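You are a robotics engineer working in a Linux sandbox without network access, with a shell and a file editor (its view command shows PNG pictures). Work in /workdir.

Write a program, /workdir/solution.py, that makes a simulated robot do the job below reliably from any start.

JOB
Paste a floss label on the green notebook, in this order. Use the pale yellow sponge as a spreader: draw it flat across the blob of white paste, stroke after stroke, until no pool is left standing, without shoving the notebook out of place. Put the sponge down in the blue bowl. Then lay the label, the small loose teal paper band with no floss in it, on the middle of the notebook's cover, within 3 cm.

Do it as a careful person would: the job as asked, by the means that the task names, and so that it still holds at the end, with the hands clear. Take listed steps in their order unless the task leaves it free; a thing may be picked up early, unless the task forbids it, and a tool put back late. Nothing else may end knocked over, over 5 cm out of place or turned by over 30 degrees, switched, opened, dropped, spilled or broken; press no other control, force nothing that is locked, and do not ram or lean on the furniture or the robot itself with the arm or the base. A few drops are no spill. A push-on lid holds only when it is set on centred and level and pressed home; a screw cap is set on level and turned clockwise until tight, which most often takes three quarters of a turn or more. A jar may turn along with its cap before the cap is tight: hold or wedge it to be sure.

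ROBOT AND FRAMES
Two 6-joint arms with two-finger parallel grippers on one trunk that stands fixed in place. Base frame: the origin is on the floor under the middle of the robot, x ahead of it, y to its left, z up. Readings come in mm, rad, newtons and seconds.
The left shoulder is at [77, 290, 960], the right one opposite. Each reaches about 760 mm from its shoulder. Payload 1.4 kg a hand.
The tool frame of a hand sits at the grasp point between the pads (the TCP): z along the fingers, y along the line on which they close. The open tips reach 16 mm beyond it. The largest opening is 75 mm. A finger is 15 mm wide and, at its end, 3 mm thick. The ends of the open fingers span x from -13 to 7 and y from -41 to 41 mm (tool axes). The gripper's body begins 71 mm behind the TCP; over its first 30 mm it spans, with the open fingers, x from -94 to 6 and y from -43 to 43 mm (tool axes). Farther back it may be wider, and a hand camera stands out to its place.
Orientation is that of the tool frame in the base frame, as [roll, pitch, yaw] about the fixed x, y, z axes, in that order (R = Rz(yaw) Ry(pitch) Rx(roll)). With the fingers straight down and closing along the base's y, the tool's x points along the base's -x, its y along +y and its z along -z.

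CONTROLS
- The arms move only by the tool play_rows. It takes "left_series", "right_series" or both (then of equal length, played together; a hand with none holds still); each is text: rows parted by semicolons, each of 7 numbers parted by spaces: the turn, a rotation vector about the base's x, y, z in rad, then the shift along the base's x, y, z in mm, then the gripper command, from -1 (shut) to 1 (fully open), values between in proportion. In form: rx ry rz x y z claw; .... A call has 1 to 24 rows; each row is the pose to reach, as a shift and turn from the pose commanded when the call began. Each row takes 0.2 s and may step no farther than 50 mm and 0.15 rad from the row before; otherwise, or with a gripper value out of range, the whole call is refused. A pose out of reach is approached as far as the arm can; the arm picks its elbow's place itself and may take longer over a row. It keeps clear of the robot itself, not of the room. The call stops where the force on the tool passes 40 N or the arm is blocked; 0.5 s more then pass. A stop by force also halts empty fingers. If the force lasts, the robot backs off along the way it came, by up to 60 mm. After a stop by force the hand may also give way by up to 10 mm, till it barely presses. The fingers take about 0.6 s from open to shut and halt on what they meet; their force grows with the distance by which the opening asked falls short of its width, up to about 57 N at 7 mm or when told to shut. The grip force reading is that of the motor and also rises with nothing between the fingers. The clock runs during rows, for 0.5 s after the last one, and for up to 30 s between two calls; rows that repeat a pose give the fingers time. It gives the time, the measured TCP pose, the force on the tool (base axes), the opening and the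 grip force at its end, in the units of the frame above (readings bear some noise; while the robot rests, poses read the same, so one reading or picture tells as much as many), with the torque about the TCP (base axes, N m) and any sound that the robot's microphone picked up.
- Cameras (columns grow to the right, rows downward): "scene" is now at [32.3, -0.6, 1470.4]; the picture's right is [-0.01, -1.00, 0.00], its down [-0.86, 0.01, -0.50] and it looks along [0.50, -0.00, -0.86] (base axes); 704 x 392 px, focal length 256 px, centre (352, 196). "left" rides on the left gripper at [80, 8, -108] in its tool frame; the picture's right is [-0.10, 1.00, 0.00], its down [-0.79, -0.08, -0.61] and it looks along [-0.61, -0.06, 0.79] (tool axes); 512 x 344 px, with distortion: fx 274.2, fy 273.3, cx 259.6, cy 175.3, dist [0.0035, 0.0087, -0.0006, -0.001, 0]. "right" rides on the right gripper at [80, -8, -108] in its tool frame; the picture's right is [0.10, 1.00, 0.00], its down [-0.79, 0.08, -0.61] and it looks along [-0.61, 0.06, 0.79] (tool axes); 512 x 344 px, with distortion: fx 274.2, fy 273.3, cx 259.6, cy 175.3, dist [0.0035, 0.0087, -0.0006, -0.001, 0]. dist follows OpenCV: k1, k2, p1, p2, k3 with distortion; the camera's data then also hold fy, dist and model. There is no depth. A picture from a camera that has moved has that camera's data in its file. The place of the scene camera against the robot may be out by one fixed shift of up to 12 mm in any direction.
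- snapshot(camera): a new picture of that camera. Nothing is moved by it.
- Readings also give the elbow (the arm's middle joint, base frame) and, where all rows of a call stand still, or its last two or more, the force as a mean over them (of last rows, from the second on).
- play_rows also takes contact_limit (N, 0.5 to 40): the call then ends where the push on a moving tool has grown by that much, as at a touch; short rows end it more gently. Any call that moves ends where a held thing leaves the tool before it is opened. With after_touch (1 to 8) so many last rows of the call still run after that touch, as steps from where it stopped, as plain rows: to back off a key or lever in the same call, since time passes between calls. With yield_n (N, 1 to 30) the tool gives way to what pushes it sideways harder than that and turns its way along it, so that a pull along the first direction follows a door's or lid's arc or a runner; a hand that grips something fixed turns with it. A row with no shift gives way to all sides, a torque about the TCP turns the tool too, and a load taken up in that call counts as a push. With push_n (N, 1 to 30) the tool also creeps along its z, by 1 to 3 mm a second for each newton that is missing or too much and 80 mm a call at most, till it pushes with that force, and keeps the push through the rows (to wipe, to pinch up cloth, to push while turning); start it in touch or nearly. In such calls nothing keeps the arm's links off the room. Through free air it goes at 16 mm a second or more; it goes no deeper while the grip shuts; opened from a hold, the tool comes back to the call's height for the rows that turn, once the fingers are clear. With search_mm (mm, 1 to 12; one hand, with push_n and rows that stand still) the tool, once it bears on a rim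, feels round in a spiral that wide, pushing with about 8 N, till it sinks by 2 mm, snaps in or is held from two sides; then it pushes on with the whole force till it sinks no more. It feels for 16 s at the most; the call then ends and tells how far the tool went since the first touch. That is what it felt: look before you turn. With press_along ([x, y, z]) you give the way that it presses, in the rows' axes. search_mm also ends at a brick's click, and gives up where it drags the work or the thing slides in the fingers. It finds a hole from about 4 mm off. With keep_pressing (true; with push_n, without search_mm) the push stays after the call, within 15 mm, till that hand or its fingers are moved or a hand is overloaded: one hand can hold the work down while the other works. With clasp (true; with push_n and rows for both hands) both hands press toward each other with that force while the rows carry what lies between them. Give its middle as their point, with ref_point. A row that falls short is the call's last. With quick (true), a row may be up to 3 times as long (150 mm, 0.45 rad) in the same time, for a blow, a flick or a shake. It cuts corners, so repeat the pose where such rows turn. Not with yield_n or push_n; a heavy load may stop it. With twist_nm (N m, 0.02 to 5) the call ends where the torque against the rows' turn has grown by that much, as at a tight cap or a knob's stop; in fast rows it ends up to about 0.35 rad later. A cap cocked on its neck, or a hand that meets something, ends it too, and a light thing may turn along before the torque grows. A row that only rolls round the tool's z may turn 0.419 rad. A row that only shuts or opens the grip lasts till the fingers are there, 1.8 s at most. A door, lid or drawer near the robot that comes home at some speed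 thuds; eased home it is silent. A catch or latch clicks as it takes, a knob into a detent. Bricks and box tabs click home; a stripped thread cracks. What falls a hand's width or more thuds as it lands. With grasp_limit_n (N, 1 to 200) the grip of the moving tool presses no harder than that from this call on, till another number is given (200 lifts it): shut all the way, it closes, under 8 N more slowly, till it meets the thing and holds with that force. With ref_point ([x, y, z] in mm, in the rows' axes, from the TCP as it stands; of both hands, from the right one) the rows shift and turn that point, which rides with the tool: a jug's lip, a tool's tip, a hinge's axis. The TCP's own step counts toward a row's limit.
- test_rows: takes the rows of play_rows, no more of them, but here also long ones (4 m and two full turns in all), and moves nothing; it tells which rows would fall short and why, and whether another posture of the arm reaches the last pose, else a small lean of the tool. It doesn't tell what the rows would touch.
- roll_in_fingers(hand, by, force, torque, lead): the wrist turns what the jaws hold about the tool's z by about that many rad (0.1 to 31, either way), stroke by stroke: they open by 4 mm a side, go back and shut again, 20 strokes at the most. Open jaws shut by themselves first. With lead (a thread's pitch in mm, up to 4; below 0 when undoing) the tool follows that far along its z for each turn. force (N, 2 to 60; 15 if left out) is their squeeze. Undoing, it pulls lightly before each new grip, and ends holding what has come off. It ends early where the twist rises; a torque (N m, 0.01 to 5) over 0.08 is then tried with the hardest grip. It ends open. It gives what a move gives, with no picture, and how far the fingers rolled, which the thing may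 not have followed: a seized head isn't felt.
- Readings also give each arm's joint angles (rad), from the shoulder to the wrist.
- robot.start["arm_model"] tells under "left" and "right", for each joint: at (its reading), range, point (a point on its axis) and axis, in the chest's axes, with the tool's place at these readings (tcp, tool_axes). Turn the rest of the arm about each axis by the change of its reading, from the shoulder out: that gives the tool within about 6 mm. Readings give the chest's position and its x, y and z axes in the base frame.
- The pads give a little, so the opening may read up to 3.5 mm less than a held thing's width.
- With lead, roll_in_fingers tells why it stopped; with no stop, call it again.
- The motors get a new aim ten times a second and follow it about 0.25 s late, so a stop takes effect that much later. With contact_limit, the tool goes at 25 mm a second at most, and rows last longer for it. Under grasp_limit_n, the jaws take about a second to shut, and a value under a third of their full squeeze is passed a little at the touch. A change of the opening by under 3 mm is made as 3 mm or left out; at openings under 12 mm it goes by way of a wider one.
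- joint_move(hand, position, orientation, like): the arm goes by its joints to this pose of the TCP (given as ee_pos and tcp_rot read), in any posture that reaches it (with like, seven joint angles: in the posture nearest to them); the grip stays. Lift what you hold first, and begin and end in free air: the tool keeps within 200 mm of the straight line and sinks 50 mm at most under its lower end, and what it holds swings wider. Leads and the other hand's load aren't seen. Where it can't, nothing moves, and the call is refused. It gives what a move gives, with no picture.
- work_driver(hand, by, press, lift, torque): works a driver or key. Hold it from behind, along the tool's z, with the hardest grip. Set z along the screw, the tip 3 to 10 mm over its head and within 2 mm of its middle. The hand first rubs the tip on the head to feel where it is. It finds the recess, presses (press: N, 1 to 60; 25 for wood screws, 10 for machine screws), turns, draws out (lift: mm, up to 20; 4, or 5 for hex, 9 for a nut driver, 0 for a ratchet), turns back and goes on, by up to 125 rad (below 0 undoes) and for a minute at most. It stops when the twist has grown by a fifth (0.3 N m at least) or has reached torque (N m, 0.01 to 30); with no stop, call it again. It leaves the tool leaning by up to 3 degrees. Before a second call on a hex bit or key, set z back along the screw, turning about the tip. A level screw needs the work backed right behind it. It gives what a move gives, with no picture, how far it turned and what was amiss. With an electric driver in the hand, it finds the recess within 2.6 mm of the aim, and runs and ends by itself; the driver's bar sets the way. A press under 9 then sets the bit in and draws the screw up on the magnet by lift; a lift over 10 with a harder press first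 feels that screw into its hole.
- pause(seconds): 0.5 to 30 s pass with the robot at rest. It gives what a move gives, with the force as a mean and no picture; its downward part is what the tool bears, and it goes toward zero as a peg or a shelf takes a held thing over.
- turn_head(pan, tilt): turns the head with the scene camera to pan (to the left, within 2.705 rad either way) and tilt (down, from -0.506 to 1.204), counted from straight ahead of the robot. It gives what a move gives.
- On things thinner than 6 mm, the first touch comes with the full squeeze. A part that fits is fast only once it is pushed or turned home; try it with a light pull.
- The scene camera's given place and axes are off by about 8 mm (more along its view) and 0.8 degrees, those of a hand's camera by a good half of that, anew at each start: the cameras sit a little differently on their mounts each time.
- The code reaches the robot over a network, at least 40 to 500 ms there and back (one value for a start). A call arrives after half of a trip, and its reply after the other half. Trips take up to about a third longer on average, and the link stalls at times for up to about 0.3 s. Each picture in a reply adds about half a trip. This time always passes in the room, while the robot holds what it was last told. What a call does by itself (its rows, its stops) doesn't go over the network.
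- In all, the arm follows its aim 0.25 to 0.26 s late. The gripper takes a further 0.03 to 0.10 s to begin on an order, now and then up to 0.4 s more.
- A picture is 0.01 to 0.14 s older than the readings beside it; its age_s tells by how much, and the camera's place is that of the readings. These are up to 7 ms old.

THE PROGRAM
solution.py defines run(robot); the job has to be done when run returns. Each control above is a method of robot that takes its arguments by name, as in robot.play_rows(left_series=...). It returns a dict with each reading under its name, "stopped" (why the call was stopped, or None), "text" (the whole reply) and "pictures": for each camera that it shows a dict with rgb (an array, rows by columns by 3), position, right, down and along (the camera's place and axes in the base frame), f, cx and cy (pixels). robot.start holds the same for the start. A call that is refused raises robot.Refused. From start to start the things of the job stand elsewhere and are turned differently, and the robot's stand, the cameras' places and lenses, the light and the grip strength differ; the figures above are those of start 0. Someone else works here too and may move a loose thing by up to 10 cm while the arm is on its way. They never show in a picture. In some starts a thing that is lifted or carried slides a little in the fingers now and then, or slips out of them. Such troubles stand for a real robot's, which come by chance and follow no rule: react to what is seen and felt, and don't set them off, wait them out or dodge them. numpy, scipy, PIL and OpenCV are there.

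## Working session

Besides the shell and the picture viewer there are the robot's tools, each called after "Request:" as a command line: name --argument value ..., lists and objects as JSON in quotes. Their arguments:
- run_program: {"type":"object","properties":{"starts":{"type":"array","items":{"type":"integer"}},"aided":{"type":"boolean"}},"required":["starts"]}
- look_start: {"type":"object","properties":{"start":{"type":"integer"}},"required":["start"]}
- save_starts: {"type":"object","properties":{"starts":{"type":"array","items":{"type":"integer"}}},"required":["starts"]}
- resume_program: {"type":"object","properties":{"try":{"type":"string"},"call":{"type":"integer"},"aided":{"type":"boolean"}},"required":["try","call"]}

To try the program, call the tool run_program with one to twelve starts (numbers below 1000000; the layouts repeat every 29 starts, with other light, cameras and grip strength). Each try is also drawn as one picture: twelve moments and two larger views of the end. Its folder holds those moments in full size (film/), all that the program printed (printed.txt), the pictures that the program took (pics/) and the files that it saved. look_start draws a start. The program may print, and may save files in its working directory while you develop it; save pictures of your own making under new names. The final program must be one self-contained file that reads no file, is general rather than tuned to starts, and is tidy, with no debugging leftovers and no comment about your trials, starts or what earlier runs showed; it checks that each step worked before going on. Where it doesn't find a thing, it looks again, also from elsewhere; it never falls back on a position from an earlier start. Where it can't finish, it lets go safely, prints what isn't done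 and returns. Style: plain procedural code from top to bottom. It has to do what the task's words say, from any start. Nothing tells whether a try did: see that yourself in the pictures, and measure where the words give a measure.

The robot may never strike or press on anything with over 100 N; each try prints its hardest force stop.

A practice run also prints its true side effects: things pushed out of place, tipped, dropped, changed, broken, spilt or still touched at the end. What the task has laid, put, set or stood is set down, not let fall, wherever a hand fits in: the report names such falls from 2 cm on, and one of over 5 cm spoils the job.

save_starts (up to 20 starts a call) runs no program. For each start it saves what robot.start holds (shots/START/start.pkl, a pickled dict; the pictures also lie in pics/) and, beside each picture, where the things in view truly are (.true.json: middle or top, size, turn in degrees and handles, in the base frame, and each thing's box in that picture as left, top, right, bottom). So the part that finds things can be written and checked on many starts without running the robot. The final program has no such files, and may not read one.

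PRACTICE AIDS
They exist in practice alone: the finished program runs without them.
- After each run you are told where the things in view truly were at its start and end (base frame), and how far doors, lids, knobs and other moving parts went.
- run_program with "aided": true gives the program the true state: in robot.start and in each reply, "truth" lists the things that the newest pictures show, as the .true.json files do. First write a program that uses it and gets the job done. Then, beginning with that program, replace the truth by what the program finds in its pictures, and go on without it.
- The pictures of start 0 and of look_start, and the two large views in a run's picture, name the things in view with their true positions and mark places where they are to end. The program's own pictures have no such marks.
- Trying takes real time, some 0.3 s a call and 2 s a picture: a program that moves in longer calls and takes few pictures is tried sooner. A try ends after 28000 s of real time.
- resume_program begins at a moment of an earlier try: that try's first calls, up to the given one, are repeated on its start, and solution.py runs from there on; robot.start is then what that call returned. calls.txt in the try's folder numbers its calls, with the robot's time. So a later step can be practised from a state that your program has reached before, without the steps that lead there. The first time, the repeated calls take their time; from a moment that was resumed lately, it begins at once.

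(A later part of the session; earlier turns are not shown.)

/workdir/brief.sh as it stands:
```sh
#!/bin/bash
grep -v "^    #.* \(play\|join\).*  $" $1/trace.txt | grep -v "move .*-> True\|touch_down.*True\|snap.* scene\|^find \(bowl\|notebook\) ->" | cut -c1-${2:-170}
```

Request:
run_program --starts '[39,40,42,43,44,46,47,48]' --aided true

```text
start 39: the program ran to its end; ended at 332 s after 276 calls; force stops 0; side effects: sponge was dropped, not set down; dabbing sponge was let fall 7 cm into its place; picture: runs/018_start39/film.png
truly, at the start (base frame, mm): dabbing sponge middle [351.0, -219.0, 774.0]; water bowl top [354.0, -407.0, 765.0], turned 153.0 degrees; empty skein band middle [504.0, 179.0, 763.0], turned -95.0 degrees; pattern notebook middle [440.0, 0.0, 766.0], turned 0.0 degrees; water bowl middle [354.0, -407.0, 788.0], turned 153.0 degrees; practice hoop middle [640.0, -198.0, 765.0], turned -70.0 degrees; floss cone middle [615.0, -370.0, 824.0], turned -90.0 degrees; winder chuck middle [615.0, -480.0, 806.0], turned to 0.0 degrees (shut 0.0, open 360.0)
truly, at the end (base frame, mm): dabbing sponge middle [338.0, -393.0, 787.0]; water bowl top [354.0, -407.0, 765.0], turned 153.0 degrees; pattern notebook middle [440.0, 0.0, 766.0], turned 0.0 degrees; water bowl middle [354.0, -407.0, 788.0], turned 153.0 degrees
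truly, parts that move: winder chuck turns from 0 (shut) to 360 (open) degrees: 0 at the start, 0 to 0 on the way, 0 at the end; winder crank turns from 0 (shut) to 360 (open) degrees: 0 at the start, 0 to 0 on the way, 0 at the end; practice hoop screw turns from -360 (shut) to 0 (open) degrees: 0 at the start, 0 to 0 on the way, 0 at the end
free_spot [348 -219 2.71] 0.61 -> [348 -219]  | spread_paste -> False  | free_spot [508 -110 0.50] 0.61 -> [508 -190]  | stow_sponge -> False  | take sponge [0.21 0.38 0.56 0.73] -> False  lift -5.1 mounts ([-10 3.0 | fetch_sponge -> False  | stow_sponge -> False  | take sponge [0.21 0.38 0.56 0.73] -> False  lift -5.1 mounts ([-10 3.3 | fetch_sponge -> False  | stow_sponge -> False  | take sponge [0.21 0.38 0.56 0.73] -> False  lift -5.1 mounts ([-10 3.4 | fetch_sponge -> False  | stow_sponge -> False  | take sponge [0.21 0.38 0.56 0.73] -> False  lift -5.1 mounts ([-10 3.3 strokes 3

start 40: the program ran to its end; ended at 417 s after 328 calls; force stops 0; side effects: sponge was dropped, not set down; dabbing sponge was let fall 7 cm into its place; picture: runs/018_start40/film.png
truly, at the start (base frame, mm): dabbing sponge middle [317.0, -200.0, 774.0]; water bowl top [407.0, -394.0, 765.0], turned 141.0 degrees; empty skein band middle [299.0, 224.0, 763.0], turned -141.0 degrees; pattern notebook middle [440.0, 50.0, 766.0], turned 0.0 degrees; water bowl middle [407.0, -394.0, 788.0], turned 141.0 degrees; practice hoop middle [640.0, -148.0, 765.0], turned -70.0 degrees; floss cone middle [615.0, -320.0, 824.0], turned -90.0 degrees
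truly, at the end (base frame, mm): dabbing sponge middle [398.0, -403.0, 780.0]; water bowl top [406.0, -395.0, 765.0], turned 142.0 degrees; empty skein band middle [299.0, 224.0, 763.0], turned -141.0 degrees; pattern notebook middle [441.0, 51.0, 766.0], turned 0.0 degrees; water bowl middle [406.0, -395.0, 788.0], turned 142.0 degrees
truly, parts that move: winder chuck turns from 0 (shut) to 360 (open) degrees: 0 at the start, 0 to 0 on the way, 0 at the end; winder crank turns from 0 (shut) to 360 (open) degrees: 0 at the start, 0 to 0 on the way, 0 at the end; practice hoop screw turns from -360 (shut) to 0 (open) degrees: 0 at the start, 0 to 0 on the way, -0 at the end
spread_paste -> False  | free_spot [542 -77 0.51] 0.61 -> [592 -77]  | take sponge [0.61 0.72 0.82] -> False  lift -6.8 mounts ([-1.74 5.83 6 | fetch_sponge -> False  | spread_paste -> False  | stow_sponge -> False  | take sponge [0.21 0.38 0.56 0.73] -> False  lift 4.7 mounts ([-1.53 5. | fetch_sponge -> False  | stow_sponge -> False  | take sponge [0.21 0.38 0.56 0.73] -> False  lift 4.7 mounts ([-1.01 5. | fetch_sponge -> False  | stow_sponge -> False  | take sponge [0.21 0.38 0.56 0.73] -> False  lift 4.7 mounts ([-1.18 5. | fetch_sponge -> False  strokes 7

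start 42: the program ran to its end; ended at 410 s after 322 calls; force stops 0; side effects: none; picture: runs/018_start42/film.png
truly, at the start (base frame, mm): dabbing sponge middle [329.0, -161.0, 774.0]; water bowl top [390.0, -331.0, 765.0], turned -50.0 degrees; empty skein band middle [466.0, 430.0, 763.0], turned -168.0 degrees; pattern notebook middle [440.0, 50.0, 766.0], turned 0.0 degrees; water bowl middle [390.0, -331.0, 788.0], turned -50.0 degrees; linen cloth middle [686.0, 284.0, 764.0], its own corners [[638.0, 260.0, 788.0], [648.0, 189.0, 762.0], [757.0, 205.0, 761.0], [741.0, 383.0, 760.0]], 95% lying open; tiger embroidery hoop middle [714.0, 251.0, 767.0], turned -90.0 degrees
truly, at the end (base frame, mm): dabbing sponge middle [381.0, -345.0, 783.0]; water bowl top [390.0, -334.0, 765.0], turned -49.0 degrees; empty skein band middle [466.0, 430.0, 763.0], turned -168.0 degrees; pattern notebook middle [437.0, 52.0, 766.0], turned 0.0 degrees; water bowl middle [390.0, -334.0, 788.0], turned -49.0 degrees
truly, parts that move: winder chuck turns from 0 (shut) to 360 (open) degrees: 0 at the start, 0 to 0 on the way, 0 at the end; winder crank turns from 0 (shut) to 360 (open) degrees: 0 at the start, 0 to 0 on the way, 0 at the end; hoop thumb screw turns from -360 (shut) to 360 (open) degrees: -0 at the start, -0 to -0 on the way, -0 at the end; practice hoop screw turns from -360 (shut) to 0 (open) degrees: 0 at the start, 0 to 0 on the way, 0 at the end
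free_spot [327 -159 -0.80] 0.61 -> [327 -159]  | spread_paste -> False  | take sponge [0.21 0.38 0.56 0.73] -> False  lift -1.6 mounts ([-3.58 0 | fetch_sponge -> False  | spread_paste -> False  | free_spot [528 -53 0.74] 0.61 -> [598 -53]  | fetch_sponge -> False  | spread_paste -> False  | free_spot [531 -50 0.71] 0.61 -> [591 -50]  | fetch_sponge -> False  | spread_paste -> False  | stow_sponge -> False  | take sponge [0.21 0.38 0.56 0.73] -> False  lift -0.3 mounts ([-4.00 1 | fetch_sponge -> False  strokes 3

start 43: the program ran to its end; ended at 168 s after 172 calls; force stops 0; side effects: none; picture: runs/018_start43/film.png
truly, at the start (base frame, mm): dabbing sponge middle [520.0, -177.0, 774.0]; water bowl top [510.0, -393.0, 765.0], turned -49.0 degrees; empty skein band middle [583.0, 138.0, 763.0], turned -160.0 degrees; pattern notebook middle [540.0, 0.0, 766.0], turned 0.0 degrees; water bowl middle [510.0, -393.0, 788.0], turned -49.0 degrees
truly, at the end (base frame, mm): dabbing sponge middle [605.0, -181.0, 774.0]; water bowl top [510.0, -393.0, 765.0], turned -49.0 degrees; empty skein band middle [583.0, 138.0, 763.0], turned -160.0 degrees; pattern notebook middle [540.0, 0.0, 766.0], turned 0.0 degrees
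truly, parts that move: winder chuck turns from 0 (shut) to 360 (open) degrees: 0 at the start, 0 to 0 on the way, 0 at the end; winder crank turns from 0 (shut) to 360 (open) degrees: 0 at the start, 0 to 0 on the way, 0 at the end; practice hoop screw turns from -360 (shut) to 0 (open) degrees: 0 at the start, 0 to 0 on the way, 0 at the end
spread_paste -> False  | take sponge [0.21 0.38 0.56 0.73] -> False  lift -11.5 mounts ([-3.90  | fetch_sponge -> False  | spread_paste -> False  | take sponge [0.21 0.38 0.56 0.73] -> False  lift -11.5 mounts ([-4.16  | fetch_sponge -> False  | spread_paste -> False  | take sponge [0.21 0.38 0.56 0.73] -> False  lift -11.5 mounts ([-3.94  | fetch_sponge -> False  | spread_paste -> False  | free_spot [592 -121 0.61] 0.61 -> [592 -191]  | take sponge [0.61 0.72 0.82] -> False  lift -11.1 mounts ([-3.84 6.92  | fetch_sponge -> False  | spread_paste -> False  strokes 0

start 44: the program ran to its end; ended at 136 s after 143 calls; force stops 0; side effects: none; picture: runs/018_start44/film.png
truly, at the start (base frame, mm): dabbing sponge middle [417.0, -79.0, 774.0]; water bowl top [408.0, -316.0, 765.0], turned -116.0 degrees; empty skein band middle [336.0, 266.0, 763.0], turned -44.0 degrees; pattern notebook middle [440.0, 100.0, 766.0], turned 0.0 degrees; water bowl middle [408.0, -316.0, 788.0], turned -116.0 degrees; floss cone middle [615.0, -270.0, 824.0], turned -90.0 degrees; practice hoop middle [640.0, -98.0, 765.0], turned -70.0 degrees; winder chuck middle [615.0, -380.0, 806.0], turned to 0.0 degrees (shut 0.0, open 360.0)
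truly, at the end (base frame, mm): dabbing sponge middle [541.0, 15.0, 782.0]; water bowl top [408.0, -316.0, 765.0], turned -116.0 degrees; empty skein band middle [336.0, 266.0, 763.0], turned -44.0 degrees; pattern notebook middle [440.0, 100.0, 766.0], turned 0.0 degrees; water bowl middle [408.0, -316.0, 788.0], turned -116.0 degrees
truly, parts that move: winder chuck turns from 0 (shut) to 360 (open) degrees: 0 at the start, 0 to 0 on the way, 0 at the end; winder crank turns from 0 (shut) to 360 (open) degrees: 0 at the start, 0 to 0 on the way, 0 at the end; practice hoop screw turns from -360 (shut) to 0 (open) degrees: 0 at the start, 0 to 0 on the way, 0 at the end
spread_paste -> False  | take sponge [0.21 0.38 0.56 0.73] -> False  lift 5.6 mounts ([-8 -1.32 | fetch_sponge -> False  | spread_paste -> False  | take sponge [0.21 0.38 0.56 0.73] -> False  lift 5.6 mounts ([-7 -1.15 | fetch_sponge -> False  | spread_paste -> False  | take sponge [0.21 0.38 0.56 0.73] -> False  lift 5.6 mounts ([-8 -1.37 | fetch_sponge -> False  | spread_paste -> False  | take sponge [0.21 0.38 0.56 0.73] -> False  lift 5.6 mounts ([-8 -1.27 | fetch_sponge -> False  | spread_paste -> False  | take sponge [0.21 0.38 0.56 0.73] -> False  lift 5.6 mounts ([-8 -1.59 strokes 0

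start 46: the program ran to its end; ended at 152 s after 158 calls; force stops 0; side effects: none; picture: runs/018_start46/film.png
truly, at the start (base frame, mm): dabbing sponge middle [423.0, -129.0, 774.0]; water bowl top [511.0, -332.0, 765.0], turned 74.0 degrees; empty skein band middle [395.0, 211.0, 763.0], turned -19.0 degrees; pattern notebook middle [540.0, 50.0, 766.0], turned 0.0 degrees; water bowl middle [511.0, -332.0, 788.0], turned 74.0 degrees
truly, at the end (base frame, mm): dabbing sponge middle [627.0, -56.0, 784.0]; water bowl top [511.0, -332.0, 765.0], turned 74.0 degrees; empty skein band middle [395.0, 211.0, 763.0], turned -19.0 degrees; pattern notebook middle [540.0, 50.0, 766.0], turned 0.0 degrees
truly, parts that move: winder chuck turns from 0 (shut) to 360 (open) degrees: 0 at the start, 0 to 0 on the way, 0 at the end; practice hoop screw turns from -360 (shut) to 0 (open) degrees: 0 at the start, 0 to 0 on the way, 0 at the end
free_spot [417 -117 2.62] 0.70 -> [427 -117]  | spread_paste -> False  | take sponge [0.21 0.38 0.56 0.73] -> False  lift 9.6 mounts ([2.07 -2. | fetch_sponge -> False  | spread_paste -> False  | take sponge [0.21 0.38 0.56 0.73] -> False  lift 9.6 mounts ([2.71 -3. | fetch_sponge -> False  | spread_paste -> False  | take sponge [0.21 0.38 0.56 0.73] -> False  lift 9.6 mounts ([2.74 -3. | fetch_sponge -> False  | spread_paste -> False  | take sponge [0.21 0.38 0.56 0.73] -> False  lift 9.6 mounts ([2.91 -3. | fetch_sponge -> False  | spread_paste -> False  strokes 0

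start 47: the program ran to its end; ended at 125 s after 123 calls; force stops 0; side effects: none; picture: runs/018_start47/film.png
truly, at the start (base frame, mm): dabbing sponge middle [366.0, -111.0, 774.0]; water bowl top [500.0, -356.0, 765.0], turned 83.0 degrees; empty skein band middle [440.0, 343.0, 763.0], turned 133.0 degrees; pattern notebook middle [490.0, 50.0, 766.0], turned 0.0 degrees; water bowl middle [500.0, -356.0, 788.0], turned 83.0 degrees; practice hoop middle [690.0, -148.0, 765.0], turned -70.0 degrees; floss cone middle [665.0, -320.0, 824.0], turned -90.0 degrees
truly, at the end (base frame, mm): dabbing sponge middle [366.0, -111.0, 774.0]; water bowl top [500.0, -356.0, 765.0], turned 83.0 degrees; empty skein band middle [440.0, 343.0, 763.0], turned 133.0 degrees; pattern notebook middle [490.0, 50.0, 766.0], turned 0.0 degrees
truly, parts that move: winder chuck turns from 0 (shut) to 360 (open) degrees: 0 at the start, 0 to 0 on the way, 0 at the end
take sponge [0.61 0.72 0.82] -> False  lift -1.7 mounts ([1.73 5.68 -1 | fetch_sponge -> False  | spread_paste -> False  | take sponge [0.61 0.72 0.82] -> False  lift -1.9 mounts ([2.34 5.58 -2 | fetch_sponge -> False  | spread_paste -> False  | take sponge [0.61 0.72 0.82] -> False  lift -2.1 mounts ([0.62 4.77 0. | fetch_sponge -> False  | spread_paste -> False  | take sponge [0.61 0.72 0.82] -> False  lift -1.6 mounts ([3.03 6.00 -3 | fetch_sponge -> False  | spread_paste -> False  | take sponge [0.61 0.72 0.82] -> False  lift -1.6 mounts ([1.55 5.01 -0 | fetch_sponge -> False  strokes 0

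start 48: the program ran to its end; ended at 191 s after 149 calls; force stops 0; side effects: dabbing sponge was let fall 4 cm into its place; picture: runs/018_start48/film.png
truly, at the start (base frame, mm): dabbing sponge middle [408.0, -193.0, 774.0]; water bowl top [473.0, -337.0, 765.0], turned -4.0 degrees; empty skein band middle [554.0, 237.0, 763.0], turned -4.0 degrees; pattern notebook middle [490.0, 0.0, 766.0], turned 0.0 degrees; water bowl middle [473.0, -337.0, 788.0], turned -4.0 degrees; floss cone middle [665.0, -370.0, 824.0], turned -90.0 degrees; practice hoop middle [690.0, -198.0, 765.0], turned -70.0 degrees
truly, at the end (base frame, mm): dabbing sponge middle [571.0, -118.0, 782.0]; water bowl top [473.0, -337.0, 765.0], turned -4.0 degrees; empty skein band middle [554.0, 237.0, 763.0], turned -4.0 degrees; pattern notebook middle [490.0, 0.0, 766.0], turned 0.0 degrees; water bowl middle [473.0, -337.0, 788.0], turned -4.0 degrees
truly, parts that move: winder chuck turns from 0 (shut) to 360 (open) degrees: 0 at the start, 0 to 0 on the way, 0 at the end; practice hoop screw turns from -360 (shut) to 0 (open) degrees: 0 at the start, 0 to 0 on the way, 0 at the end
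spread_paste -> False  | take sponge [0.21 0.38 0.56 0.73] -> False  lift 1.6 mounts ([9 6.00 0 | fetch_sponge -> False  | spread_paste -> False  | take sponge [0.21 0.38 0.56 0.73] -> False  lift 1.6 mounts ([9 5.91 0 | fetch_sponge -> False  | spread_paste -> False  | take sponge [0.21 0.38 0.56 0.73] -> False  lift 1.6 mounts ([9 5.88 0 | fetch_sponge -> False  | spread_paste -> False  | take sponge [0.21 0.38 0.56 0.73] -> False  lift 1.6 mounts ([9 5.87 0 | fetch_sponge -> False  | spread_paste -> False  | take sponge [0.21 0.38 0.56 0.73] -> False  lift 1.6 mounts ([9 6.16 0 strokes 0
```

```bash
cd /workdir; head -32 runs/018_start47/trace.txt | cut -c1-200; python3 rep.py runs/018_start47 1 2 3
```

```text
    #1 join t2 [133.0, 561.7, 959.0] F[-0.1, 0.4, -2.2] gap 74.9/0.0  
    #2 join t4 [132.6, -561.6, 958.9] F[1.9, -1.1, 0.7] gap 74.9/0.0  
  #4 snap0 scene
find notebook -> [490 43 1.59]  err [0.36 -6.82] z766
find bowl -> [508 -369 0.09] 
find sponge -> [367 -123 0.71]  err [1.25 -12] z774
find label -> [433 336 2.56]  err [-6.67 -6.97] z763
survey notebook bowl sponge -> True 
    #5 join t8 [329.6, -145.0, 892.6] F[-3.0, -2.5, 0.8] gap 74.9/0.1  
    #6 play t9 [329.5, -145.0, 892.6] F[-0.1, -1.6, 0.6] gap 74.9/0.0  
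  #7 snap1 right
find sponge [367 -123 0.71] 170 -> [358 -115 0.85]  err [-8 -3.91] z774
approach sponge -> True 
choose_grasp sponge [0.61 0.72 0.82] -> (0.85, 0.61, 72) 
    #10 play t11 [352.2, -119.9, 826.5] F[-0.4, 0.2, 1.8] gap 74.9/0.2  
      move right [355 -119 829] [R] -> True  err [-2.70 -1.20 -2.60]
  #11 snap2 right
find sponge [358 -115 0.85] 130 -> [365 -117 0.81]  err [-0.90 -6.00] z774
hover sponge [0.61 0.72 0.82] -> (0.85, 0.61, 72) 
    #12 play t12 [360.6, -121.4, 813.9] F[-3.1, -1.1, -0.7] gap 71.8/0.2  
      move right [362 -121 817] [R] -> True  err [-1.20 -0.60 -3.20]
    #13 play t14 [359.2, -122.0, 781.8] F[0.5, -0.6, 2.0] gap 71.8/0.0  
      move right [362 -121 784] [R] -> True  err [-2.60 -1.20 -2.30]
    #14 play t15 [359.3, -122.0, 779.6] F[0.5, 0.0, 1.9] gap 71.8/0.0  
    #15 play t16 [359.1, -121.5, 776.4] F[0.6, -0.9, 2.8] gap 71.8/0.0  
    #16 play t17 [359.1, -121.4, 775.5] F[-3.4, -1.9, 5.2] gap 71.8/0.0  
    #17 play t18 [359.7, -122.0, 775.5] F[-4.7, -1.4, 10.1] gap 71.8/0.0  
    #18 play t19 [359.6, -121.8, 775.4] F[-6.0, -3.1, 14.1] gap 71.8/0.1  
touch_down right -> True 
  #19 snap3 right
find sponge [365 -117 0.81] 50 -> [354 -109 1.23]  err [-12 1.96] z774
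feel_beside sponge 0.85 0.61 72 -> None 
```

View /tmp/a.png

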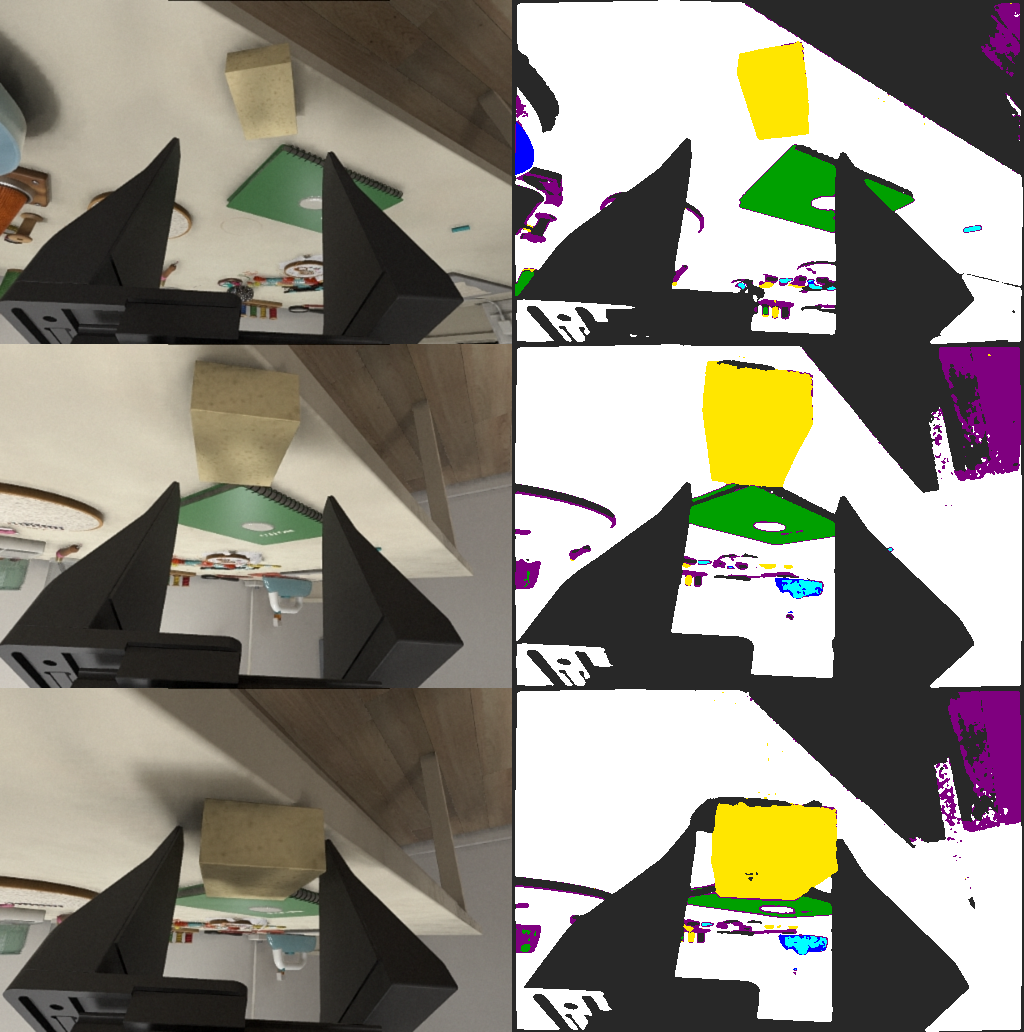

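```bash
cd /workdir; for s in 44 46 48 43; do echo "=== $s"; ./brief.sh runs/018_start$s 150 | awk '/STAGED/{f=1} f' | grep -v "find \(label\|notebook\)\|survey" | head -24; done
```

```text
=== 44
STAGED DROP ('right', 'notebook') [527 25 0.00]
      move right [494 53 837] [R] -> False  err [-2.40 -1.30 -3.60]
sight right notebook 809.00 ((-5, -74), (-50, -85)) -> None 
spread_paste -> False 
let_go right -> None 
find sponge -> [555 18 0.97]  err [14 2.89] z782
  #33 snap5 right
find sponge [555 18 0.97] 170 -> [554 27 1.07]  err [13 12] z782
approach sponge -> True 
choose_grasp sponge [0.21 0.38 0.56 0.73] -> (1.07, 0.56, 72) 
  #36 snap6 right
find sponge [554 27 1.07] 130 -> [546 28 0.73]  err [4.90 13] z782
choose_grasp sponge [0.21 0.38 0.56 0.73] -> (0.73, 0.56, 72) 
  #39 snap7 right
find sponge [546 28 0.73] 130 -> [550 31 0.79]  err [9 16] z782
hover sponge [0.21 0.38 0.56 0.73] -> (0.73, 0.56, 72) 
  #46 snap8 right
find sponge [550 31 0.79] 50 -> [542 28 1.53]  err [1.46 13] z782
feel_beside sponge 0.73 0.56 72 -> None 
take sponge [0.21 0.38 0.56 0.73] -> False  lift 5.6 mounts ([-8 -1.32 11], [-8 -1.25 11])
fetch_sponge -> False 
spread_paste -> False 
let_go right -> None 
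find sponge -> [555 18 0.97]  err [14 2.73] z782
=== 46
STAGED DROP ('right', 'notebook') [613 -33 0.00]
      move right [585 1.10 842] [R] -> False  err [-1.40 -1.80 -6.00]
sight right notebook 809.00 ((-5, -74), (-50, -85)) -> None 
spread_paste -> False 
let_go right -> None 
find sponge -> [640 -45 0.53]  err [11 -4.69] z784
  #65 snap8 right
find sponge [640 -45 0.53] 170 -> [658 -17 -0.00]  err [29 23] z784
approach sponge -> True 
choose_grasp sponge [0.21 0.38 0.56 0.73] -> None 
hover sponge [0.21 0.38 0.56 0.73] -> None 
take sponge [0.21 0.38 0.56 0.73] -> False  lift 9.6 mounts ([2.07 -2.35 -0.77], [4.19 -3.53 -0.19])
fetch_sponge -> False 
spread_paste -> False 
let_go right -> None 
find sponge -> [641 -44 0.49]  err [12 -4.16] z784
  #73 snap10 right
find sponge [641 -44 0.49] 170 -> [650 -21 0.04]  err [21 19] z784
approach sponge -> True 
choose_grasp sponge [0.21 0.38 0.56 0.73] -> (0.39, 0.73, 72) 
  #76 snap11 right
find sponge [650 -21 0.04] 130 -> [645 -11 1.73]  err [16 29] z784
choose_grasp sponge [0.21 0.38 0.56 0.73] -> None 
hover sponge [0.21 0.38 0.56 0.73] -> None 
=== 48
STAGED DROP ('right', 'notebook') [560 -112 0.00]
      move right [524 -62 834] [R] -> False  err [-2.10 -0.70 -4.50]
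sight right notebook 809.00 ((-5, -74), (-50, -85)) -> None 
spread_paste -> False 
let_go right -> None 
find sponge -> [577 -116 0.61]  err [6.05 1.81] z782
  #33 snap5 right
find sponge [577 -116 0.61] 170 -> [574 -116 0.74]  err [2.54 2.48] z782
approach sponge -> True 
choose_grasp sponge [0.21 0.38 0.56 0.73] -> (0.74, 0.38, 72) 
  #36 snap6 right
find sponge [574 -116 0.74] 130 -> [573 -119 0.44]  err [2.18 -0.89] z782
choose_grasp sponge [0.21 0.38 0.56 0.73] -> (0.44, 0.38, 72) 
  #39 snap7 right
find sponge [573 -119 0.44] 130 -> [573 -113 0.76]  err [2.28 4.51] z782
choose_grasp sponge [0.21 0.38 0.56 0.73] -> (0.76, 0.38, 72) 
  #42 snap8 right
find sponge [573 -113 0.76] 130 -> [573 -118 0.44]  err [2.04 -0.28] z782
choose_grasp sponge [0.21 0.38 0.56 0.73] -> (0.44, 0.38, 72) 
  #45 snap9 right
find sponge [573 -118 0.44] 130 -> [574 -113 0.76]  err [2.53 4.71] z782
choose_grasp sponge [0.21 0.38 0.56 0.73] -> (0.76, 0.38, 72) 
  #48 snap10 right
find sponge [574 -113 0.76] 130 -> [573 -119 0.45]  err [1.68 -0.85] z782
=== 43
STAGED DROP ('right', 'notebook') [584 -114 0.00]
      move right [563 -82 824] [R] -> False  err [-1.80 -0.00 -4.30]
sight right notebook 809.00 ((-5, -74), (-50, -85)) -> None 
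spread_paste -> False 
let_go right -> None 
find sponge -> [608 -114 0.42]  err [16 -2.72] z786
  #37 snap5 right
find sponge [608 -114 0.42] 170 -> [589 -123 0.66]  err [-2.57 -12] z786
approach sponge -> True 
choose_grasp sponge [0.21 0.38 0.56 0.73] -> (0.66, 0.38, 72) 
  #40 snap6 right
find sponge [589 -123 0.66] 130 -> [591 -123 0.41]  err [-0.59 -12] z786
choose_grasp sponge [0.21 0.38 0.56 0.73] -> (0.41, 0.38, 72) 
  #43 snap7 right
find sponge [591 -123 0.41] 130 -> [600 -115 0.75]  err [8 -3.75] z786
choose_grasp sponge [0.21 0.38 0.56 0.73] -> (0.75, 0.56, 72) 
  #46 snap8 right
find sponge [600 -115 0.75] 130 -> [603 -116 0.36]  err [11 -4.78] z786
choose_grasp sponge [0.21 0.38 0.56 0.73] -> (0.36, 0.56, 72) 
  #49 snap9 right
find sponge [603 -116 0.36] 130 -> [597 -117 0.72]  err [5.41 -5.88] z786
choose_grasp sponge [0.21 0.38 0.56 0.73] -> (0.72, 0.56, 72) 
  #52 snap10 right
find sponge [597 -117 0.72] 130 -> [602 -116 0.35]  err [10 -5.40] z786
```

```bash
cd /workdir; for s in 39 40 42; do echo "=== $s"; ./brief.sh runs/018_start$s 150 | awk '/STAGED DROP .*bowl/{f=1} f' | grep -v "find \(label\|notebook\)\|survey" | head -24; done
```

```text
=== 39
STAGED DROP ('right', 'bowl') [331 -391 0.00]
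      move right [327 -389 866] [R] -> False  err [0.90 0.60 -0.50]
sight right bowl 844.00 ((-25, 0), (50, 0), (-70, 70)) -> None 
stow_sponge -> False 
let_go right -> None 
find sponge -> [350 -387 2.88]  err [12 5.73] z787
  #160 snap18 right
find sponge [350 -387 2.88] 170 -> [340 -397 2.94]  err [1.85 -3.79] z787
approach sponge -> True 
choose_grasp sponge [0.21 0.38 0.56 0.73] -> (-0.20, 0.21, 72) 
  #163 snap19 right
find sponge [340 -397 2.94] 130 -> [348 -387 1.35]  err [10 5.84] z787
choose_grasp sponge [0.21 0.38 0.56 0.73] -> (-1.79, 0.21, 72) 
  #166 snap20 right
find sponge [348 -387 1.35] 130 -> [335 -402 -0.17]  err [-3.28 -9] z787
choose_grasp sponge [0.21 0.38 0.56 0.73] -> (-0.17, 0.21, 72) 
  #169 snap21 right
find sponge [335 -402 -0.17] 130 -> [348 -386 1.35]  err [10 6.99] z787
choose_grasp sponge [0.21 0.38 0.56 0.73] -> (-1.79, 0.21, 72) 
  #172 snap22 right
find sponge [348 -386 1.35] 130 -> [337 -401 -0.22]  err [-1.38 -8] z787
choose_grasp sponge [0.21 0.38 0.56 0.73] -> (-0.22, 0.21, 72) 
  #175 snap23 right
find sponge [337 -401 -0.22] 130 -> [349 -387 1.37]  err [11 6.23] z787
=== 40
STAGED DROP ('right', 'bowl') [377 -391 0.00]
      move right [373 -390 870] [R] -> False  err [-1.50 -0.10 -2.50]
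sight right bowl 844.00 ((-25, 0), (50, 0), (-70, 70)) -> None 
stow_sponge -> False 
let_go right -> None 
find sponge -> [418 -402 2.50]  err [21 0.28] z781
  #213 snap26 right
find sponge [418 -402 2.50] 170 -> [387 -397 2.51]  err [-10 5.45] z781
approach sponge -> True 
choose_grasp sponge [0.21 0.38 0.56 0.73] -> (-0.63, 0.21, 72) 
  #216 snap27 right
find sponge [387 -397 2.51] 130 -> [388 -395 2.53]  err [-9 7] z781
hover sponge [0.21 0.38 0.56 0.73] -> (-0.63, 0.21, 72) 
  #228 snap28 right
find sponge [388 -395 2.53] 50 -> [391 -399 1.25]  err [-6.09 4.24] z781
feel_beside sponge -0.63 0.21 72 -> None 
take sponge [0.21 0.38 0.56 0.73] -> False  lift 4.7 mounts ([-1.53 5.98 6.49], [-1.01 5.62 6.52])
fetch_sponge -> False 
stow_sponge -> False 
let_go right -> None 
find sponge -> [419 -403 2.55]  err [22 -0.18] z781
  #237 snap30 right
find sponge [419 -403 2.55] 170 -> [386 -397 2.51]  err [-11 6.33] z781
approach sponge -> True 
=== 42
STAGED DROP ('right', 'bowl') [360 -324 0.00]
      move right [355 -324 869] [R] -> False  err [-2.60 1.60 -1.10]
sight right bowl 844.00 ((-25, 0), (50, 0), (-70, 70)) -> None 
stow_sponge -> False 
let_go right -> None 
find sponge -> [398 -340 0.27]  err [16 10] z785
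  #221 snap31 right
find sponge [398 -340 0.27] 170 -> [386 -349 0.26]  err [3.73 0.72] z785
approach sponge -> True 
choose_grasp sponge [0.21 0.38 0.56 0.73] -> (0.26, 0.21, 72) 
  #224 snap32 right
find sponge [386 -349 0.26] 130 -> [390 -349 0.23]  err [8 0.69] z785
hover sponge [0.21 0.38 0.56 0.73] -> (0.26, 0.21, 72) 
  #233 snap33 right
find sponge [390 -349 0.23] 50 -> [389 -342 2.19]  err [5.94 8] z784
feel_beside sponge 0.26 0.21 72 -> None 
take sponge [0.21 0.38 0.56 0.73] -> False  lift -0.3 mounts ([-4.00 1.25 5.08], [-4.54 1.50 5.06])
fetch_sponge -> False 
stow_sponge -> False 
let_go right -> None 
find sponge -> [396 -335 0.18]  err [15 10] z783
  #242 snap35 right
find sponge [396 -335 0.18] 170 -> [384 -344 0.22]  err [3.38 1.03] z783
approach sponge -> True 
```

```bash
cd /workdir; ./brief.sh runs/018_start42 150 | awk '/STAGED DROP .*notebook/{f=1} /STAGED DROP .*bowl/{f=0} f' | grep -v "find \(label\|notebook\)\|survey\|snap" | head -64; echo; ./brief.sh runs/018_start40 150 | grep "find_paste\|stroke"; ./brief.sh runs/012_start10 | grep -v "snap\|find " | head -30
```

```text
STAGED DROP ('right', 'notebook') [516 -48 0.00]
      move right [479 -12 836] [R] -> False  err [-3.00 -1.10 -3.80]
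sight right notebook 809.00 ((-5, -74), (-50, -85)) -> None 
spread_paste -> False 
let_go right -> None 
find sponge -> [542 -46 0.68]  err [14 10] z784
find sponge [542 -46 0.68] 170 -> [530 -54 0.86]  err [1.94 2.05] z784
approach sponge -> True 
choose_grasp sponge [0.21 0.38 0.56 0.73] -> (0.86, 0.38, 72) 
find sponge [530 -54 0.86] 130 -> [529 -54 0.56]  err [1.13 1.86] z784
choose_grasp sponge [0.21 0.38 0.56 0.73] -> (0.56, 0.38, 72) 
find sponge [529 -54 0.56] 130 -> [529 -52 0.89]  err [0.68 3.88] z784
choose_grasp sponge [0.21 0.38 0.56 0.73] -> (0.89, 0.38, 72) 
find sponge [529 -52 0.89] 130 -> [529 -54 0.56]  err [0.62 1.60] z784
choose_grasp sponge [0.21 0.38 0.56 0.73] -> (0.56, 0.38, 72) 
find sponge [529 -54 0.56] 130 -> [529 -52 0.89]  err [0.77 4.32] z784
choose_grasp sponge [0.21 0.38 0.56 0.73] -> (0.89, 0.38, 72) 
find sponge [529 -52 0.89] 130 -> [529 -54 0.55]  err [0.86 1.59] z784
hover sponge [0.21 0.38 0.56 0.73] -> None 
take sponge [0.21 0.38 0.56 0.73] -> False  lift -1.6 mounts ([-3.58 0.39 4.94], [-4.03 0.32 5.10])
fetch_sponge -> False 
spread_paste -> False 
let_go right -> None 
find sponge -> [542 -47 0.66]  err [14 9] z784
find sponge [542 -47 0.66] 170 -> [530 -55 0.86]  err [1.72 1.42] z784
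approach sponge -> True 
choose_grasp sponge [0.21 0.38 0.56 0.73] -> (0.86, 0.38, 72) 
find sponge [530 -55 0.86] 130 -> [529 -54 0.56]  err [1.49 1.55] z784
choose_grasp sponge [0.21 0.38 0.56 0.73] -> (0.56, 0.38, 72) 
find sponge [529 -54 0.56] 130 -> [531 -53 0.71]  err [2.67 3.04] z784
hover sponge [0.21 0.38 0.56 0.73] -> (0.56, 0.38, 72) 
find sponge [531 -53 0.71] 50 -> [528 -53 0.74]  err [0.45 3.23] z784
feel_beside sponge 0.56 0.38 72 -> [528 -53 0.74] 
take sponge [0.21 0.38 0.56 0.73] -> True  lift -1.6 mounts ([-3.67 0.84 4.41], [-4.72 2.10 7])
free_spot [528 -53 0.74] 0.61 -> [598 -53] 
      move right [594 -55 828] [R] -> False  err [-68 -1.80 2.30]
fetch_sponge -> False 
spread_paste -> False 
set_down right [531 -53 797] 760.00 0.56 -> True 
let_go right -> None 
find sponge -> [545 -45 0.36]  err [14 11] z786
find sponge [545 -45 0.36] 170 -> [532 -53 0.61]  err [0.68 2.79] z786
approach sponge -> True 
choose_grasp sponge [0.21 0.38 0.56 0.73] -> (0.61, 0.38, 72) 
find sponge [532 -53 0.61] 130 -> [532 -52 0.68]  err [1.21 4.19] z786
hover sponge [0.21 0.38 0.56 0.73] -> (0.61, 0.38, 72) 
find sponge [532 -52 0.68] 50 -> [531 -50 0.71]  err [-0.27 6.10] z786
feel_beside sponge 0.61 0.38 72 -> [531 -50 0.71] 
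take sponge [0.21 0.38 0.56 0.73] -> True  lift -1.6 mounts ([-4.72 2.10 7], [-4.25 1.11 5.17])
free_spot [531 -50 0.71] 0.61 -> [591 -50] 
      move right [586 -52 826] [R] -> False  err [-58 -2.30 4.50]
fetch_sponge -> False 
spread_paste -> False 
set_down right [532 -51 795] 760.00 0.61 -> True 
let_go right -> None 
find sponge -> [557 -52 0.60]  err [20 9] z785
find sponge [557 -52 0.60] 170 -> [540 -60 0.36]  err [3.25 1.13] z785
approach sponge -> True 
choose_grasp sponge [0.61 0.72 0.82] -> (0.36, 0.61, 72) 
find sponge [540 -60 0.36] 130 -> [542 -61 0.26]  err [5.44 -0.24] z785
hover sponge [0.61 0.72 0.82] -> (0.36, 0.61, 72) 
find sponge [542 -61 0.26] 50 -> [544 -65 0.20]  err [7 -3.82] z785
feel_beside sponge 0.36 0.61 72 -> [544 -65 0.20] 
take sponge [0.61 0.72 0.82] -> True  lift -0.3 mounts ([-4.25 1.11 5.17], [-4.00 1.25 5.08])

find_paste 1150 0 [1.63 4.58] 19.13
stroke [442 45 0.00] 1 -> True 
find_paste 0 52 [1.63 4.58] 19.13
stroke [420 32 0.00] -1 -> True 
find_paste 0 33 [1.63 4.58] 19.13
stroke [431 42 0.00] 1 -> True 
find_paste 0 100 [1.63 4.58] 19.13
stroke [427 60] -1 -> True 
find_paste 0 48 [1.63 4.58] 19.13
stroke [425 59] 1 -> True 
find_paste 0 70 [1.63 4.58] 19.13
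stroke [425 60] -1 -> True 
find_paste 0 85 [1.63 4.58] 19.13
stroke [427 59] 1 -> True 
find_paste 0 89 [1.63 4.58] 19.13
survey notebook bowl sponge -> True 
spot_from_above sponge -> True 
choose_grasp right [347 -224 2.67] [0.21 0.38 0.56 0.73] -> (-0.48, 0.21) 
take sponge [0.21 0.38 0.56 0.73] -> True  lift -1.6 mounts ([4.04 2.44 -0.55], [4.20 1.92 -0.44]) offset [10 -11]
free_spot [348 -218 -0.43] 0.61 -> [348 -218] 
set_down right [348 -218] 760.00 0.28 -> True 
choose_grasp right [348 -218 0.28] (0.61) -> (0.28, 0.61) 
take sponge (0.61) -> True  lift -5.4 mounts ([4.04 2.44 -0.55], [4.20 1.92 -0.44]) offset [10 -11]
fetch_sponge -> True 
sight right notebook 821.00 (0, 70) -> <> 
find_pools -> ([444 0.56], 1229) 
stroke [444 0.56] 1 -> True 
sight right notebook 821.00 (0, 70) -> <> 
find_pools -> None 
spread_paste -> False 
set_down right [347 -219 0.29] 760.00 0.28 -> True 
let_go right -> None 
survey notebook bowl sponge -> True 
spot_from_above sponge -> True 
choose_grasp right [349 -223 0.30] (0.61) -> (0.30, 0.61) 
take sponge (0.61) -> True  lift -5.8 mounts ([4.04 2.44 -0.55], [4.20 1.92 -0.44], [4.04 1.93 0.00]) offset [12 -14]
fetch_sponge -> True 
sight right notebook 821.00 (0, 70) -> <> 
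find_pools -> ([444 -0.12], 0) 
stroke [444 -0.12] -1 -> True 
sight right notebook 821.00 (0, 70) -> <> 
find_pools -> ([446 -1.19], 0) 
stroke [446 -1.19] 1 -> True 
sight right notebook 821.00 (0, 70) -> <> 
find_pools -> ([445 -1.02], 0) 
```

```bash
cd /workdir; grep "find notebook \[" runs/018_start40/trace.txt | head -12; python3 paste.py runs/018_start40 runs/017_start12 runs/017_start30 runs/017_start32 runs/017_start34 runs/017_start35 runs/017_start38; grep -h "find_paste" runs/017_start*/trace.txt | awk '{printf "%s/%s ", $2,$3; if (NR%4==0) print ""}'
```

```text
find notebook [434 40 1.56] 200 -> [440 41 1.61]  err [0.31 -9] z766
find notebook [443 46 1.55] 200 -> [427 36 1.62]  err [-13 -14] z766
find notebook [427 36 1.62] 200 -> [422 31 1.66]  err [-18 -19] z766
find notebook [422 31 1.66] 200 -> [424 33 1.62]  err [-16 -17] z766
find notebook [424 33 1.62] 200 -> [421 30 1.67]  err [-20 -20] z766
find notebook [421 30 1.67] 200 -> [423 32 1.63]  err [-18 -19] z766
find notebook [423 32 1.63] 200 -> [423 32 1.63]  err [-18 -19] z766
find notebook [423 32 1.63] 200 -> [425 33 1.61]  err [-16 -18] z766
1245/7 0/17 0/0 0/0 
1193/0 0/12 0/0 0/0 
1267/0 0/18 0/0 0/0 
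1228/0 0/5 0/0 0/0 
1464/0 0/26 0/68 0/0 
1287/0 0/0 0/0 0/0 
1268/0 0/17 0/0 0/0 
1406/1 0/0 0/0 0/0 
1391/16 0/52 0/0 0/0 
1474/1 0/41 0/46 0/0 
1246/0 0/11 0/0 0/0 
1306/0 0/14 0/0 0/0 
```

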